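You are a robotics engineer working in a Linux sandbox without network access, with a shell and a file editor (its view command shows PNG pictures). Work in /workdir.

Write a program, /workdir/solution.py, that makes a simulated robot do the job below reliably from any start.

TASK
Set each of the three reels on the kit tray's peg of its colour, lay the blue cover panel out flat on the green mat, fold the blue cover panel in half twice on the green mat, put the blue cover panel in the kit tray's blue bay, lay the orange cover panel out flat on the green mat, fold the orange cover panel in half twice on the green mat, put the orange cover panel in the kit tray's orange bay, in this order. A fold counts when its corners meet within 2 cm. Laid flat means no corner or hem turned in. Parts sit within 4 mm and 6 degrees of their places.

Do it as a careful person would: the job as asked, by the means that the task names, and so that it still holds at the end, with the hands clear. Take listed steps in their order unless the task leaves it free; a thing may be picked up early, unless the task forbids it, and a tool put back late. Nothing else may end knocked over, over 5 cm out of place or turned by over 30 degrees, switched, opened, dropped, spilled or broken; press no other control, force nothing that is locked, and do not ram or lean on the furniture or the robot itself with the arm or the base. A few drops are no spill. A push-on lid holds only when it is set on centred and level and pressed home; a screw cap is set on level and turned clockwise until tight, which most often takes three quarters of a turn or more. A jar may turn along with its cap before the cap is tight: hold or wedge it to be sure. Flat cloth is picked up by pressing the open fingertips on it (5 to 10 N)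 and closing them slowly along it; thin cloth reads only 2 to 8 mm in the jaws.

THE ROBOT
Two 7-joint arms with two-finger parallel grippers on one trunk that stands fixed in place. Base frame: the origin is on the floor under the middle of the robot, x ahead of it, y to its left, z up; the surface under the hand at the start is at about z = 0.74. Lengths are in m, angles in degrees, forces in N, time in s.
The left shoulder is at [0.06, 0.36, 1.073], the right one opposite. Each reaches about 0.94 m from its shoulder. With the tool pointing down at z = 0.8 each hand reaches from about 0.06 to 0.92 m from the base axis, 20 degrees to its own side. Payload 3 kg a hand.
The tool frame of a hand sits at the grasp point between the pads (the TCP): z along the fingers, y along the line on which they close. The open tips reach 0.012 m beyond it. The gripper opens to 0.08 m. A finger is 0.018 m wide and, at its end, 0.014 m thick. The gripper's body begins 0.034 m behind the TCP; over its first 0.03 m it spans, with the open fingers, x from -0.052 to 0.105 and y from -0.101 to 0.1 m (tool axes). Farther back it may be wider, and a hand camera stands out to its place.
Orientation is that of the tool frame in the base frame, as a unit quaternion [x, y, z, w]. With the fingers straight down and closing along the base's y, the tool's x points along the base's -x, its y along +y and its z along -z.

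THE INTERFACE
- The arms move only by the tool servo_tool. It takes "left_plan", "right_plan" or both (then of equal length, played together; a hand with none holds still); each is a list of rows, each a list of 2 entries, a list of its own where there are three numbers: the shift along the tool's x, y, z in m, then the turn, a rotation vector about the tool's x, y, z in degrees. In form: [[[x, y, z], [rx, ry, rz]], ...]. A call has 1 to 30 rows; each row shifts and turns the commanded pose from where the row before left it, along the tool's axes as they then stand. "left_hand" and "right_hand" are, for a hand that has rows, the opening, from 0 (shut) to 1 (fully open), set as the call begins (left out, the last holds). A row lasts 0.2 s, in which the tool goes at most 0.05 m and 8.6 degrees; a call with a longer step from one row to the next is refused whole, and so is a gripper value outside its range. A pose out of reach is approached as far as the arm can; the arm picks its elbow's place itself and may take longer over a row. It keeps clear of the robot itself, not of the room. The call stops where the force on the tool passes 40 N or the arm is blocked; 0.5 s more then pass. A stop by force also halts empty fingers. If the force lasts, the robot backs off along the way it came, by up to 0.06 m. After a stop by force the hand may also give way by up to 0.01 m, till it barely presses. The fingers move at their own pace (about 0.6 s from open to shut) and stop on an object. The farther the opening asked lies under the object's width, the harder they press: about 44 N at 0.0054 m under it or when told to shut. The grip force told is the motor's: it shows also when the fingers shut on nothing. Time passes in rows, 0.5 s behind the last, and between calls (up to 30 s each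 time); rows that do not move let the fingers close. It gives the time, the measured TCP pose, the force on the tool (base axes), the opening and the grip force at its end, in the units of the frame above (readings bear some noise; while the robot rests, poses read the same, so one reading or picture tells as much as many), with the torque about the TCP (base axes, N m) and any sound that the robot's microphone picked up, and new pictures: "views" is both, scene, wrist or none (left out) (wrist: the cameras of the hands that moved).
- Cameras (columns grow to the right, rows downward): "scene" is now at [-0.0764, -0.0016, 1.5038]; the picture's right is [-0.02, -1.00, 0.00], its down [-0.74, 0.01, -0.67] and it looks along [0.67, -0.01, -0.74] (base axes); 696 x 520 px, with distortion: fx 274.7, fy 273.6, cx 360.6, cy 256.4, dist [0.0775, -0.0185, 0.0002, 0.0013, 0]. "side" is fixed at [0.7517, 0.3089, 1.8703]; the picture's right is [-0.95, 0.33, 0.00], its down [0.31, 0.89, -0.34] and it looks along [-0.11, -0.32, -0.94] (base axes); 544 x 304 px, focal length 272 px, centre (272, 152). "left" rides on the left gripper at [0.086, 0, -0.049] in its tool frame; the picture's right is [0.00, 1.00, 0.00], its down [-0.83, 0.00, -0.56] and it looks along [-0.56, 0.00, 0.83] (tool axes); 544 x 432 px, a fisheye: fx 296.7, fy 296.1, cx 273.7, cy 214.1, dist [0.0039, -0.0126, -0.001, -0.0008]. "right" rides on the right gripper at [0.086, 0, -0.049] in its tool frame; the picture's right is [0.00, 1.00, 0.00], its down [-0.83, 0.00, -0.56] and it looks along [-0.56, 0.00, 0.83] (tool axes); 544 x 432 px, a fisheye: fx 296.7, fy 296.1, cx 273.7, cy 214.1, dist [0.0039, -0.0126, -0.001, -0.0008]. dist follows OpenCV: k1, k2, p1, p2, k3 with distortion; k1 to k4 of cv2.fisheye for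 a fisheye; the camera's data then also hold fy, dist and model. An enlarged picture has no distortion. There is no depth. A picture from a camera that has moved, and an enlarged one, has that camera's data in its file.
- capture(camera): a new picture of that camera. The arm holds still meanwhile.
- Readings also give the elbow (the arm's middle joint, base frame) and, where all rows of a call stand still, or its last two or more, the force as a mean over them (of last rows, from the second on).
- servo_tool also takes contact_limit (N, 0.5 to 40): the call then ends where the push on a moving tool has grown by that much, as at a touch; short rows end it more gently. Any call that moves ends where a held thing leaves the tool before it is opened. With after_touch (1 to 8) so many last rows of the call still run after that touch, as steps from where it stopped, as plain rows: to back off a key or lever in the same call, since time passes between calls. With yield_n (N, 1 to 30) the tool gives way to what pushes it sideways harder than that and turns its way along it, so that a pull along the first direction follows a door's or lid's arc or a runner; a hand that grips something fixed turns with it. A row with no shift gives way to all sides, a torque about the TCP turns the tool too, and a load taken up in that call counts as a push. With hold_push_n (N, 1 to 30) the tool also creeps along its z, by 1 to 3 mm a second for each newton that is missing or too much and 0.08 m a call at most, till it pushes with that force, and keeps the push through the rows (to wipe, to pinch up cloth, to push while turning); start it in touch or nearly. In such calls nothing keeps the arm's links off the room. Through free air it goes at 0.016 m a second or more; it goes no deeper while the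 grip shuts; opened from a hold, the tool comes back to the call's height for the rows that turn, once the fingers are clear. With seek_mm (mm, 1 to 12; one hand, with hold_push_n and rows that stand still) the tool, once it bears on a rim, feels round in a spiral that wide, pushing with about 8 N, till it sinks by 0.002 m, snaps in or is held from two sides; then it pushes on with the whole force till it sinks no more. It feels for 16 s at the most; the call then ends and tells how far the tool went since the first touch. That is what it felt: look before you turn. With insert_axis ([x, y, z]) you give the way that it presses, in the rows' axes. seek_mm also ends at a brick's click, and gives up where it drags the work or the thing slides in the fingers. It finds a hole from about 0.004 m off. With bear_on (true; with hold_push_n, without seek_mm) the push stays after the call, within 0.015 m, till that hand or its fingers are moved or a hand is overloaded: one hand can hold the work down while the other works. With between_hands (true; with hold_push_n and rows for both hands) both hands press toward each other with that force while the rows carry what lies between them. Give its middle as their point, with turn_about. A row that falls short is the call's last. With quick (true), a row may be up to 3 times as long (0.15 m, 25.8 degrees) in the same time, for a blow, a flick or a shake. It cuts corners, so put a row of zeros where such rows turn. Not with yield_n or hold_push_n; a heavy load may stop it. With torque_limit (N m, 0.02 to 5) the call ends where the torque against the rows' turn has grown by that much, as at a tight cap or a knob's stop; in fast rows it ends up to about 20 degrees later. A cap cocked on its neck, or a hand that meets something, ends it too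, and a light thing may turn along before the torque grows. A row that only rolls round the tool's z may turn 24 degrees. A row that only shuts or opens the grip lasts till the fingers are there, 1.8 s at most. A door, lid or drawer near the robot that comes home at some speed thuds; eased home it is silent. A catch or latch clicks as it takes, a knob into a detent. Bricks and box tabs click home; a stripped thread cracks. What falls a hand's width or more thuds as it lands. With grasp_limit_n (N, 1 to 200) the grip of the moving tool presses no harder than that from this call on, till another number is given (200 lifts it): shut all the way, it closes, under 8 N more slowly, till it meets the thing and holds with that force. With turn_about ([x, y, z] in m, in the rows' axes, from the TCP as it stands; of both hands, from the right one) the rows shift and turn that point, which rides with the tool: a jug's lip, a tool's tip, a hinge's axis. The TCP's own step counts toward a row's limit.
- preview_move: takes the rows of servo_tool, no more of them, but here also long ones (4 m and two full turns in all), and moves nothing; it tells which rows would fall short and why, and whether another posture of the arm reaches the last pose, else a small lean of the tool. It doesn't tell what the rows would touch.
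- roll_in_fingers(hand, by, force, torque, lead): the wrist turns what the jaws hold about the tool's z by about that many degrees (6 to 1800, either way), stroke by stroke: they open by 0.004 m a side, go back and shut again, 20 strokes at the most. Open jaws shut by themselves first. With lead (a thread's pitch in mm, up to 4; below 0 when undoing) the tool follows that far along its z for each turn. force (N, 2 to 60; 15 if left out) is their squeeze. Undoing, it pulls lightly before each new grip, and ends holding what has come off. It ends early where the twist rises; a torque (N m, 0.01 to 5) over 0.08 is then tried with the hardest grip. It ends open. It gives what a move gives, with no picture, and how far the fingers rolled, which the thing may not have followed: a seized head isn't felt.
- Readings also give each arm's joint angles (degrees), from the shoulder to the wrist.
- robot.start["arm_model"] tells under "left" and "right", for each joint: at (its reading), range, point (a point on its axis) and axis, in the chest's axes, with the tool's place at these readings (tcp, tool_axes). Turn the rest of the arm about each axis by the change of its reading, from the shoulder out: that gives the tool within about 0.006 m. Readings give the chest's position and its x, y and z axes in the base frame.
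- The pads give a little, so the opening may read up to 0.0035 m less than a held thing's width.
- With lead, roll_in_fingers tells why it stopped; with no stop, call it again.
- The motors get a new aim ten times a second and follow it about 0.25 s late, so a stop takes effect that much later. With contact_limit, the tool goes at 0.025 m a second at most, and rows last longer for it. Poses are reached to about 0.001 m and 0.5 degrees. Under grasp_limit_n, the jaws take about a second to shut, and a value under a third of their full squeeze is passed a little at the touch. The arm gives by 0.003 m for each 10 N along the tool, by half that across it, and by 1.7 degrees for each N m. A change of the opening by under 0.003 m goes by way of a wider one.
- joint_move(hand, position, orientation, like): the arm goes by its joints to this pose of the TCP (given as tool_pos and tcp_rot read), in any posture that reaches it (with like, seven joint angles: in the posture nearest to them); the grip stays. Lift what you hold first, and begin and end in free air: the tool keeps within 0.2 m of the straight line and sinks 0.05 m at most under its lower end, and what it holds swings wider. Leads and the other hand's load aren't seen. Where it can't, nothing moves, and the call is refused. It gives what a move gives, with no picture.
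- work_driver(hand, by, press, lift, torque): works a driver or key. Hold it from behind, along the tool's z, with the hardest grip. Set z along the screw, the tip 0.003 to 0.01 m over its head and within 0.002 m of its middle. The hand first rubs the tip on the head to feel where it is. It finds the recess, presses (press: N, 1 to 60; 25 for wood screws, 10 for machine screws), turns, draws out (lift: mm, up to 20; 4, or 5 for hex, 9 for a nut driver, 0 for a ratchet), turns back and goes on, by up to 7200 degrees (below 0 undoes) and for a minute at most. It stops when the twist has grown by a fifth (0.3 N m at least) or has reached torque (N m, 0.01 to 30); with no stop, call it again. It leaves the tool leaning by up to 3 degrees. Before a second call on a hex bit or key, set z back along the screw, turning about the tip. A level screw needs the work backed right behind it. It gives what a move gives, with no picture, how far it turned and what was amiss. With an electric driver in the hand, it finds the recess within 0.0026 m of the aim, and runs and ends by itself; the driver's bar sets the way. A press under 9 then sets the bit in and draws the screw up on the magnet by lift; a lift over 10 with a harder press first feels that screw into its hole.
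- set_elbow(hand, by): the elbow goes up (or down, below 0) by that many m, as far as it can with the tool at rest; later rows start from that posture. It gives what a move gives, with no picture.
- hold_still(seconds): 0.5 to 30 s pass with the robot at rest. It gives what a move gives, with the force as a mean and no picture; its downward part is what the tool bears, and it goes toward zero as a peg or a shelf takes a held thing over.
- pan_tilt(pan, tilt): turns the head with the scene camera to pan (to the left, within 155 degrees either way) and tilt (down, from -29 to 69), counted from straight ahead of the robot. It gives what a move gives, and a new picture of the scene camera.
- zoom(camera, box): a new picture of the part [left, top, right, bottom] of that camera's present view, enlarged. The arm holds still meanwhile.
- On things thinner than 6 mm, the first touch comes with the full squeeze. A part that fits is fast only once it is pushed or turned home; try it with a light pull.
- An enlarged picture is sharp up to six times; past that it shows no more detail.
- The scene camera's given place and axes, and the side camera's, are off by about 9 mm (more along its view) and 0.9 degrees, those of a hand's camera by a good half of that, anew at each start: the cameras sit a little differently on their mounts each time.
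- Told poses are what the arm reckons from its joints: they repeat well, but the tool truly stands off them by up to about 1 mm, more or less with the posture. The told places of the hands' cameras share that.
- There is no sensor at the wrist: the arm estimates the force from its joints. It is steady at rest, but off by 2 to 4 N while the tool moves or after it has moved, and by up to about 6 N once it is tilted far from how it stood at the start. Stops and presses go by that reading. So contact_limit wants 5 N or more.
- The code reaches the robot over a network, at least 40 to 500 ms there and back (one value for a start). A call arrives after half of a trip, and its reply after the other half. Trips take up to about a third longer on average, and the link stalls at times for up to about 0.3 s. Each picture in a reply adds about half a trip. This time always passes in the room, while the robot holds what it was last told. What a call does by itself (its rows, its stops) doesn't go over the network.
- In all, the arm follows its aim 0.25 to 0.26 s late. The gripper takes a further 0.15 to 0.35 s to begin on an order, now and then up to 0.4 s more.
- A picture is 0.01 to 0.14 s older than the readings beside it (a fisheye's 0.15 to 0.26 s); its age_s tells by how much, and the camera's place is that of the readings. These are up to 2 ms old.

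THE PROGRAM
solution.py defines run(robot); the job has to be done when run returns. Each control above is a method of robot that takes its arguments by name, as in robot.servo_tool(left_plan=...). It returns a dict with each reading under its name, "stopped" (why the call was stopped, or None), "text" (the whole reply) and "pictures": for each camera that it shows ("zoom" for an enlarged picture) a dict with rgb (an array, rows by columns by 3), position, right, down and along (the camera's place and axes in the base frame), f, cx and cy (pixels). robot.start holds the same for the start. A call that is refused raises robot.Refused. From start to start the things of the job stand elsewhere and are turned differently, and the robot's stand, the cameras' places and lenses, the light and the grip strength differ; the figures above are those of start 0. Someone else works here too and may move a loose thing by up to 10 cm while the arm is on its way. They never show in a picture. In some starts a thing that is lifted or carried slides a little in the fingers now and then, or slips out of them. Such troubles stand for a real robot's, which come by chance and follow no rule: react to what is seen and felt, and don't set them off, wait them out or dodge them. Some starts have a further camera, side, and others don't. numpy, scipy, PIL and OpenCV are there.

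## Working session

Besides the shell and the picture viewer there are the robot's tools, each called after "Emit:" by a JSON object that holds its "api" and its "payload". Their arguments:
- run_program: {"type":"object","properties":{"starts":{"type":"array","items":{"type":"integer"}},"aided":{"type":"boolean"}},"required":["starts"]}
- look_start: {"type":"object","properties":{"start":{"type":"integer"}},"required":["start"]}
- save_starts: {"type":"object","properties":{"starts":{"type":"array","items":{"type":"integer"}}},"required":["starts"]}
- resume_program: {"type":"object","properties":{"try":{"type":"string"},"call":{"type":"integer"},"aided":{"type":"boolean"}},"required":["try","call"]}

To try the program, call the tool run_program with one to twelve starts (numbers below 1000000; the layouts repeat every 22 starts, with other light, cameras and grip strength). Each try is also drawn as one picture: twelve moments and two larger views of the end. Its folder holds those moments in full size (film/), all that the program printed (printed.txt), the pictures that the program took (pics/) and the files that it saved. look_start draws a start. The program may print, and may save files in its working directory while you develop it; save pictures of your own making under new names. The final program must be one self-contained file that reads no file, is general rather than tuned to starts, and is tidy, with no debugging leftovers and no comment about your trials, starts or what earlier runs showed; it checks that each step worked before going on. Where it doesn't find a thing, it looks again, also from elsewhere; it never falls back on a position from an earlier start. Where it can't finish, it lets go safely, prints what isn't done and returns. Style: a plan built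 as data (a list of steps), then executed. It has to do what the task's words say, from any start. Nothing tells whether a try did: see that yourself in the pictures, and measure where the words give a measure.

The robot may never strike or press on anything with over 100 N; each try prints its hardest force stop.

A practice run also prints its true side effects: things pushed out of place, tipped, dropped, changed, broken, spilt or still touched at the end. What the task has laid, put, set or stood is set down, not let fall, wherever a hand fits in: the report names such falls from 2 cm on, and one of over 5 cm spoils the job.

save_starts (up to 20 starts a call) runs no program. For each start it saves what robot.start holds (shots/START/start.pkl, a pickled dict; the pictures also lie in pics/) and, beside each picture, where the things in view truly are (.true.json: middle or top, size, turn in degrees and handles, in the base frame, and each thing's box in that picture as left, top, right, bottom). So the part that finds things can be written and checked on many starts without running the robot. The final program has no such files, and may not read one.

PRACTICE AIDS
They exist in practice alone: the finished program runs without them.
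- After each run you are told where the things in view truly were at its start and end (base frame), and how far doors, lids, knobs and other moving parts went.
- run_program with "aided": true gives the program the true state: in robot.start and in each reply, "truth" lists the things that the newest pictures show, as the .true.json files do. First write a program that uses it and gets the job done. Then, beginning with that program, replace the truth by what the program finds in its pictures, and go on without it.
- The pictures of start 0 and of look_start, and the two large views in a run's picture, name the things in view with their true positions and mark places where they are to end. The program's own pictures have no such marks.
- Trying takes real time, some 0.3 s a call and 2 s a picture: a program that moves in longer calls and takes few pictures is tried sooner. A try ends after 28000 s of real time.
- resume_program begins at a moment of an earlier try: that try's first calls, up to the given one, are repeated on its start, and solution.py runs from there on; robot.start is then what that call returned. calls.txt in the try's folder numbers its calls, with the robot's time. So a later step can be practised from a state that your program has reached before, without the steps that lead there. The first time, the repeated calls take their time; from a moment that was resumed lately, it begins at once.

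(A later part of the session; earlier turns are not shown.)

```bash
cd /workdir && ls src dev && wc -l src/*.py
```

```text
dev:
build.sh
cal.pkl
cam.py
crop.py
d1.py
d2.py
data.py
e1.py
e10.py
e11.py
e12.py
e13.py
e14.py
e15.py
e16.py
e2.py
e3.py
e4.py
e5.py
e6.py
e7.py
e8.py
e9.py
hook.py
last.sh
lib0.py
lib1.py
m_a.png
m_b.png
mkres.py
mock.py
mode.py
mont.py
num.py
pv.py
quick.py
rb.sh
res.py
s.png
sheet.py
sol.py
src_v1
src_v2
summ.py
t1.py
t2.py
t3.py
t4.py
t9.py
ta.sh
tab.py
tt.sh
var.py
x1.py
x2.py
x3.py
x4.py
x5.py
x6.py
x7.py
y1.py
y2.py
y3.py
y4.py
y5.py
y6.py
y7.py
y8.py

src:
a_base.py
b_eyes.py
c_find.py
d_bench.py
e_reels.py
f_tray.py
g_cloth.py
z_plan.py
  235 src/a_base.py
  165 src/b_eyes.py
  143 src/c_find.py
   82 src/d_bench.py
  112 src/e_reels.py
  115 src/f_tray.py
  260 src/g_cloth.py
   36 src/z_plan.py
 1148 total
```

```bash
cd /workdir && cat src/a_base.py src/b_eyes.py
```

```text
"""Kit job: three reels onto their pegs, two cover panels folded twice and put into their bays."""
import itertools
import math

import cv2
import numpy as np
from scipy.optimize import least_squares
from scipy.spatial.transform import Rotation

# Sizes of the furniture, the parts and the robot (m).
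TABLE_Z, MAT_Z = 0.740, 0.742
MAT_HALF = np.array([0.160, 0.195])
MAT_LINES = np.linspace(-0.148, 0.148, 7), np.linspace(-0.183, 0.183, 8)
TABLE_FROM_MAT = np.array([[-0.19, -0.60], [0.51, 0.58]])
PANEL = np.array([0.28, 0.34])
LAYER = 0.0009
HANGING = 0.162  # length of a folded panel that hangs from the fingertips
TRAY_HALF = np.array([0.118, 0.206])
BAY_Z, STRIP_Z, PEG_Z = 0.744, 0.766, 0.810
BAY_AT = {'blue': -0.1155, 'orange': 0.1155}
BAY_MARK_HALF = np.array([0.088, 0.0665])
PEG_AT = {'blue': -0.0785, 'black': 0.0, 'orange': 0.0785}
REELS = {'orange': (0.018, 0.050), 'blue': (0.018, 0.050), 'black': (0.025, 0.034)}  # radius, height
HANDS = ('left', 'right')
SIDE = {'left': 1, 'right': -1}
SHOULDER = {hand: np.array([0.06, 0.36 * SIDE[hand]]) for hand in HANDS}
REACH = 0.77  # from the shoulder, with the tool upright near the table
TIP = 0.0124  # height of the TCP when the fingertips touch a surface
GIVE = 0.0003  # how far the arm gives along the tool for each newton
CAMERA = np.array([0.086, 0, -0.049])
HAND_BOXES = np.array([[[-0.010, -0.060, -0.3], [0.010, 0.060, 0.012]], [[-0.052, -0.101, -0.3], [0.105, 0.101, -0.034]]])
DOWN = Rotation.from_quat([0, 1, 0, 0])
REST = [[0, 0, 0], [0, 0, 0]]
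SQUARE = np.array([[-1, -1], [1, -1], [1, 1], [-1, 1]])  # near right, far right, far left, near left

# The outer fingertip's way at an edge that it turns up: inward and upward from the edge (m), and the hand's lean.
PEEL_SINGLE = [(-0.007, 0, 2), (0.002, 0, 2), (0.004, 0.004, 2), (0.008, 0.011, 2), (0.015, 0.018, 2), (0.019, 0.005, 2)]
PEEL_HEM = [(-0.007, 0, 2), (0.004, 0, 2), (0.007, 0.004, 4), (0.010, 0.010, 8), (0.016, 0.017, 10), (0.020, 0.005, 10)]
PEEL_CREASE = [(-0.008, 0, 2), (0.004, 0, 2), (0.007, 0.004, 4), (0.011, 0.010, 8), (0.018, 0.017, 10), (0.024, 0.004, 10)]
TUNE = dict(pitch=8, jaws=0.039, over=0.012, lean=22, deep=0.019, inset=0.0175, aim=(0.0, 0.002), end=0.032, aside=0.0, rise=0.0, step=0.012, near_pitch=-8)


class Trouble(Exception):
    """A step did not go as it should."""


def length(v):
    return float(np.linalg.norm(v))


def unit(v):
    return np.asarray(v, float) / length(v)


def heading(v):
    return math.degrees(math.atan2(v[1], v[0]))


def towards(degrees):
    return np.array([math.cos(math.radians(degrees)), math.sin(math.radians(degrees))])


def turned(points, degrees):
    return np.asarray(points, float) @ np.array([towards(degrees), towards(degrees + 90)])


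def wrap(degrees, middle=0.0, period=360.0):
    return (degrees - middle + period / 2) % period - period / 2 + middle


def ring(radius, count=12):
    return radius * np.array([towards(360 * i / count) for i in range(count)])


def at_height(xy, z):
    xy = np.asarray(xy, float)
    return np.concatenate([xy, np.broadcast_to(z, xy.shape[:-1])[..., None]], -1)


def pose(xy, z, yaw=0.0, pitch=0.0, roll=0.0):
    """Tool pointing down. At yaw 0 the camera is on the robot's side and the jaws close along y;
    a positive pitch swings the fingers to the camera's side."""
    return np.array([xy[0], xy[1], z, yaw, pitch, roll], float)


def raised(q, dz, shift=(0, 0)):
    return q + [*shift, dz, 0, 0, 0]


def attitude(q):
    return Rotation.from_euler('z', q[3], degrees=True) * DOWN * Rotation.from_euler('YX', q[4:], degrees=True)


def tip_height(pitch):
    """Height of the TCP when the tips of the pitched fingers touch a surface."""
    return TIP * math.cos(math.radians(pitch)) + 0.009 * abs(math.sin(math.radians(pitch)))


def reach(hand, xy):
    return length(np.asarray(xy)[:2] - SHOULDER[hand])


def stretch(hand, q):
    """How far the wrist is from the shoulder."""
    return reach(hand, q[:3] - attitude(q).apply((0, 0, 0.19)))


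def easy_yaw(hand, xy):
    """The yaw in the middle of the wrist's range, which spans 164 degrees to either side."""
    return heading(np.asarray(xy)[:2] - SHOULDER[hand]) - 45 * SIDE[hand]


def twist(hand, q):
    return abs(wrap(q[3] - easy_yaw(hand, q)))


def clearance(q, points):
    """How far the open hand stays from these points on its way down to a pose."""
    local = attitude(q).inv().apply(points - q[:3])
    return min(np.maximum(low - local, local - high).max(1).min() for low, high in HAND_BOXES)


class Arms:
    """Moves the two hands through poses given in the base frame."""

    def __init__(self, robot):
        self.robot = robot
        self.state = dict(robot.start)
        self.middle = 0.0

    def call(self, control, **arguments):
        try:
            reply = getattr(self.robot, control)(**arguments)
        except self.robot.Refused as refusal:
            raise Trouble(f'{control} was refused: {refusal}') from refusal
        self.state.update(reply)
        return reply

    def at(self, hand):
        place, turn = self.state[hand + '_tool_pos'], Rotation.from_quat(self.state[hand + '_tcp_rot'])
        yaw = wrap(heading(turn.as_matrix()[:2, 1]) - 90, easy_yaw(hand, place))
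        tilt = (attitude(pose(place, 0, yaw)).inv() * turn).as_euler('YXZ', degrees=True)
        return np.array([*place, yaw, *tilt[:2]])

    def width(self, hand):
        return self.state[hand + '_gripper_width']

    def push(self, hand):
        return self.state[hand + '_ft_force'][2]

    def play(self, ways, rest=0, jaws=None, **options):
        """One row from each pose of a hand's way to the next. Tells why it stopped, if it did."""
        rows = {}
        for hand, way in ways.items():
            rows[hand] = []
            for a, b in zip(way[:-1], way[1:]):
                back = attitude(a).inv()
                rows[hand].append([back.apply(b[:3] - a[:3]).tolist(),
                                   (back * attitude(b)).as_rotvec(degrees=True).tolist()])
            rows[hand] += [REST] * rest
            if jaws is not None:
                options[hand + '_hand'] = float(np.clip(jaws / 0.08, 0, 1))
        for first in range(0, max(map(len, rows.values())), 30):
            reply = self.call('servo_tool', **{hand + '_plan': r[first:first + 30] for hand, r in rows.items()}, **options)
            if reply['stopped']:
                return reply['stopped']
        return None

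    def glide(self, goals, step=0.045, turn=8.0, **options):
        """Goes through each hand's list of poses in straight lines, the hands in step."""
        ways = {hand: [self.at(hand)] for hand in goals}
        for leg in zip(*goals.values()):
            leg = [pose(q, q[2], wrap(q[3], easy_yaw(hand, q)), *q[4:]) for hand, q in zip(goals, leg)]
            shifts = [goal - way[-1] for goal, way in zip(leg, ways.values())]
            count = max(max(length(d[:3]) / step, length(d[3:]) / turn) for d in shifts)
            for goal, way in zip(leg, ways.values()):
                way.extend(np.linspace(way[-1], goal, max(1, math.ceil(count - 1e-6)) + 1)[1:])
        return self.play(ways, **options)

    def move(self, goals, **options):
        """A glide that has to arrive."""
        stopped = self.glide(goals, **options)
        if stopped:
            raise Trouble('a move was ' + stopped)
        for hand, way in goals.items():
            if length(self.at(hand)[:3] - way[-1][:3]) > 0.012:
                raise Trouble(f'the {hand} hand fell short of {np.round(way[-1], 3)}')

    def go(self, hand, *way, **options):
        self.move({hand: way}, **options)

    def feel(self, hand, goal):
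        """Down to a pose, slowly. Tells whether something firm stopped the hand before it."""
        for _ in range(4):
            before = self.at(hand)[2]
            if not self.glide({hand: [goal]}, contact_limit=6) or self.at(hand)[2] < goal[2] + 0.002:
                return False
            if self.push(hand) > 5 or before - self.at(hand)[2] < 0.002:
                break
        return True

    def wait(self, hands, rows=1, **options):
        return self.play({hand: [] for hand in hands}, rest=rows, **options)

    def lift(self, hands, z, **options):
        """Straight up to that height, unless the hand is higher already."""
        goals = {hand: [raised(self.at(hand), z - self.at(hand)[2])] for hand in hands if self.at(hand)[2] < z - 0.005}
        if goals:
            self.glide(goals, **options)

    def travel(self, goals, jaws=None):
        """Empty hands, above everything on the table, by their joints, so that the elbows end upright."""
        self.lift(goals, 0.86)
        if jaws is not None and any(abs(self.width(hand) - jaws) > 0.003 for hand in goals):
            self.wait(goals, 1, jaws=jaws)
        for hand, q in goals.items():
            out = heading(q[:2] - SHOULDER[hand])
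            like = [-SIDE[hand] * out, 10, 0, 115, 0, 55, -SIDE[hand] * (out - wrap(q[3], easy_yaw(hand, q)))]
            try:
                stopped = self.call('joint_move', hand=hand, position=q[:3].tolist(), like=like,
                                    orientation=attitude(q).as_quat().tolist())['stopped']
            except Trouble:
                stopped = True
            if stopped:
                self.go(hand, q)

    def park(self, hands=HANDS):
        """Clear of the table, of the other arm and of the head camera's view."""
        goals = {'left': pose((0.48, self.middle + 0.55), 1.15, -45), 'right': pose((0.53, self.middle - 0.32), 1.17, 70)}
        self.travel({hand: goals[hand] for hand in hands if length(self.at(hand)[:3] - goals[hand][:3]) > 0.05})

    def alone(self, hand, q, **options):
        """One hand travels to its work once the other is out of the way."""
        self.park([other for other in HANDS if other != hand])
        self.travel({hand: q}, **options)


class View:
    """A picture and the geometry of its camera, whose mounting error (shift, turn) is taken out."""

    def __init__(self, picture, error):
        self.picture = picture
        self.told = np.array([picture['right'], picture['down'], picture['along']], float)
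        self.place = picture['position'] + error[:3] @ self.told
        self.axes = Rotation.from_rotvec(error[3:]).as_matrix() @ self.told

    def pixels(self, points):
        """Column and row of each point; far outside the picture for those that the lens cannot see."""
        p = self.picture
        x, y, z = np.moveaxis((points - self.place) @ self.axes.T, -1, 0)
        aside = np.hypot(x, y) + 1e-12
        angle = np.arctan2(aside, z)
        k = p.get('dist', np.zeros(5))
        if p.get('model') == 'fisheye':
            gain = angle * np.polyval([*k[3::-1], 1], angle ** 2)
        else:
            slope = np.tan(np.minimum(angle, 1.1))
            gain = slope * np.polyval([k[1], k[0], 1], slope ** 2)
        spots = np.stack([p['cx'] + p['f'] * gain * x / aside, p['cy'] + p.get('fy', p['f']) * gain * y / aside], -1)
        return np.where(angle[..., None] < 1.05, spots, -1e4)

    def colours(self, points):
        spots = self.pixels(points).astype(np.float32)
        return cv2.remap(self.picture['rgb'], spots[..., 0], spots[..., 1], cv2.INTER_LINEAR).astype(np.float32)

    def onto(self, points, z):
        """Where the lines of sight through these points meet the level z."""
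        rays = np.asarray(points) - self.place
        return self.place[:2] + rays[..., :2] * (z - self.place[2]) / rays[..., 2:]


class Chart:
    """A level rectangle of the room as a view shows it, straightened: columns along x, rows along y."""

    def __init__(self, view, low, high, z, grain):
        self.low, self.grain = np.asarray(low, float), grain
        xs, ys = (np.arange(a, b, grain) for a, b in zip(low, high))
        self.xy = np.stack(np.meshgrid(xs, ys), -1)
        self.rgb = view.colours(at_height(self.xy, z))
        self.bright = self.rgb.mean(-1)

    def disc(self, across):
        return cv2.getStructuringElement(cv2.MORPH_ELLIPSE, (2 * round(across / self.grain / 2) + 1,) * 2)

    def mask(self, colour):
        return tinted(self.rgb, colour).astype(np.uint8)

    def opened(self, mask, across):
        """Without whatever is narrower than that."""
        return cv2.morphologyEx(mask, cv2.MORPH_OPEN, self.disc(across))

    def closed(self, mask, across):
        return cv2.morphologyEx(mask, cv2.MORPH_CLOSE, self.disc(across))

    def outlines(self, mask):
        """The rims of the mask's patches, the largest first."""
        rims = cv2.findContours(mask, cv2.RETR_EXTERNAL, cv2.CHAIN_APPROX_NONE)[0]
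        return [self.low + self.grain * rim[:, 0] for rim in sorted(rims, key=cv2.contourArea, reverse=True)]


def tinted(rgb, colour):
    """Which pixels have that colour, in any light."""
    total = rgb.sum(-1)
    if colour == 'black':
        return (total > 0) & (rgb.max(-1) < 75) & (np.ptp(rgb, axis=-1) < 18)
    channel, least = {'orange': (0, 0.22), 'green': (1, 0.065), 'blue': (2, 0.13)}[colour]
    return 1.5 * rgb[..., channel] - 0.5 * total > least * (total + 30)


def find_mat(view, low, high):
    """The mat's middle, from its near, far and right edges; a panel may hide the left one."""
    chart = Chart(view, low, high, MAT_Z, 0.002)
    green = chart.xy[chart.opened(chart.closed(chart.mask('green'), 0.004), 0.008) > 0]
    if len(green) < 2000:
        raise Trouble('the green mat is not to be seen')
    green = green[np.all(np.abs(green - np.median(green, 0)) < 2 * MAT_HALF, 1)]
    return np.array([(green[:, 0].min() + green[:, 0].max()) / 2, green[:, 1].min() + MAT_HALF[1]])


def grid_marks(view, near):
    """Points on the mat's printed lines: where each seems to be, across which axis its line lies, and how far out."""
    middle = find_mat(view, near - MAT_HALF - 0.06, near + MAT_HALF + 0.06)
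    chart = Chart(view, middle - MAT_HALF - 0.01, middle + MAT_HALF + 0.01, MAT_Z, 0.001)
    bare = cv2.erode(chart.closed(chart.mask('green'), 0.005), chart.disc(0.010)) > 0
    marks = []
    for axis in (0, 1):
        blur = lambda wide: cv2.GaussianBlur(chart.bright, (0, 0), sigmaX=(wide, 4)[axis], sigmaY=(4, wide)[axis])
        ridge = (blur(1.0) + 5) / (blur(2.5) + 5) - 1
        before, after = np.roll(ridge, 1, 1 - axis), np.roll(ridge, -1, 1 - axis)
        crest = bare & (ridge > 0.003 + 4 * np.median(np.abs(ridge[bare]))) & (ridge > before) & (ridge >= after)
        crest &= np.indices(ridge.shape)[axis] % 8 == 0
        xy = chart.xy[crest]
        xy[:, axis] += chart.grain * (after - before)[crest] / (2 * (2 * ridge - before - after)[crest])
        lines = middle[axis] + MAT_LINES[axis]
        nearest = np.abs(xy[:, axis, None] - lines).argmin(1)
        marks += [(*p, axis, MAT_LINES[axis][i]) for p, i in zip(xy, nearest) if abs(p[axis] - lines[i]) < 0.014]
    return np.reshape(marks, (-1, 4))


def calibrate(sightings, mat):
    """The mat's middle and each camera's mounting error, from (camera, picture, grid marks) of several views."""
    cameras = sorted({camera for camera, _, _ in sightings})
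    spread = np.tile([0.006] * 3 + [0.012] * 3, len(cameras))

    def misfit(guess):
        errors = dict(zip(cameras, guess[2:].reshape(-1, 6)))
        parts = [guess[2:] / spread * 0.5]
        for camera, picture, marks in sightings:
            view = View(picture, errors[camera])
            rays = (at_height(marks[:, :2], MAT_Z) - picture['position']) @ view.told.T @ view.axes
            off = view.onto(view.place + rays, MAT_Z) - guess[:2]
            parts.append((np.where(marks[:, 2], off[:, 1], off[:, 0]) - marks[:, 3]) / 0.001)
        return np.concatenate(parts)

    guess = np.concatenate([mat, np.zeros_like(spread)])
    for loss in ('soft_l1', 'cauchy'):
        fit = least_squares(misfit, guess, loss=loss, f_scale=0.7, x_scale=0.01)
        guess = fit.x
    if min(len(marks) for _, _, marks in sightings) < 40 or np.median(np.abs(fit.fun)) > 0.8:
        raise Trouble("the cameras do not agree on the mat's grid")
    return guess[:2], dict(zip(cameras, guess[2:].reshape(-1, 6)))


class Eyes:
    """Takes pictures with the head camera and the hand cameras."""

    def __init__(self, arms):
        self.arms = arms
        self.errors = {camera: np.zeros(6) for camera in ('scene', *HANDS)}
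        self.wide = arms.state['pictures']['scene']

    def camera(self, name):
        return View(self.arms.call('capture', camera=name)['pictures'][name], self.errors[name])

    def head(self, low, high):
        """An enlarged picture of that rectangle of the table."""
        spots = View(self.wide, self.errors['scene']).pixels(at_height(np.where(SQUARE > 0, high, low), MAT_Z))
        last = np.array(self.wide['rgb'].shape[1::-1]) - 1
        box = np.clip([spots.min(0) - 4, spots.max(0) + 4], 0, last)
        return View(self.arms.call('zoom', camera='scene', box=box.astype(int).ravel().tolist())['pictures']['zoom'],
                    self.errors['scene'])

    def above(self, hand, xy, height, yaw, pitch=25.0):
        """A picture from straight above a place."""
        q = pose(xy, MAT_Z + height, yaw, pitch)
        q[:3] -= attitude(q).apply(CAMERA)
        self.arms.alone(hand, q, jaws=0.08)
        return self.camera(hand)

    def calibrate(self, rise):
        """Finds the mat and, on its printed grid, how each camera really sits. Gives the mat's middle."""
        self.arms.park()
        mat = find_mat(self.camera('scene'), (0.2, -0.6), (1.0, 0.6))
        views = [('scene', self.head(mat - 0.22, mat + 0.22))]
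        for hand, yaw, back in (('left', -90, 0.04), ('right', 180, 0.05), ('right', 0, 0.05)):
            self.arms.alone(hand, pose(mat - back * towards(yaw), 0.95 + rise, yaw), jaws=0.08)
            views.append((hand, self.camera(hand)))
        sightings = [(camera, view.picture, grid_marks(View(view.picture, np.zeros(6)), mat)) for camera, view in views]
        mat, self.errors = calibrate(sightings, mat)
        return mat
```

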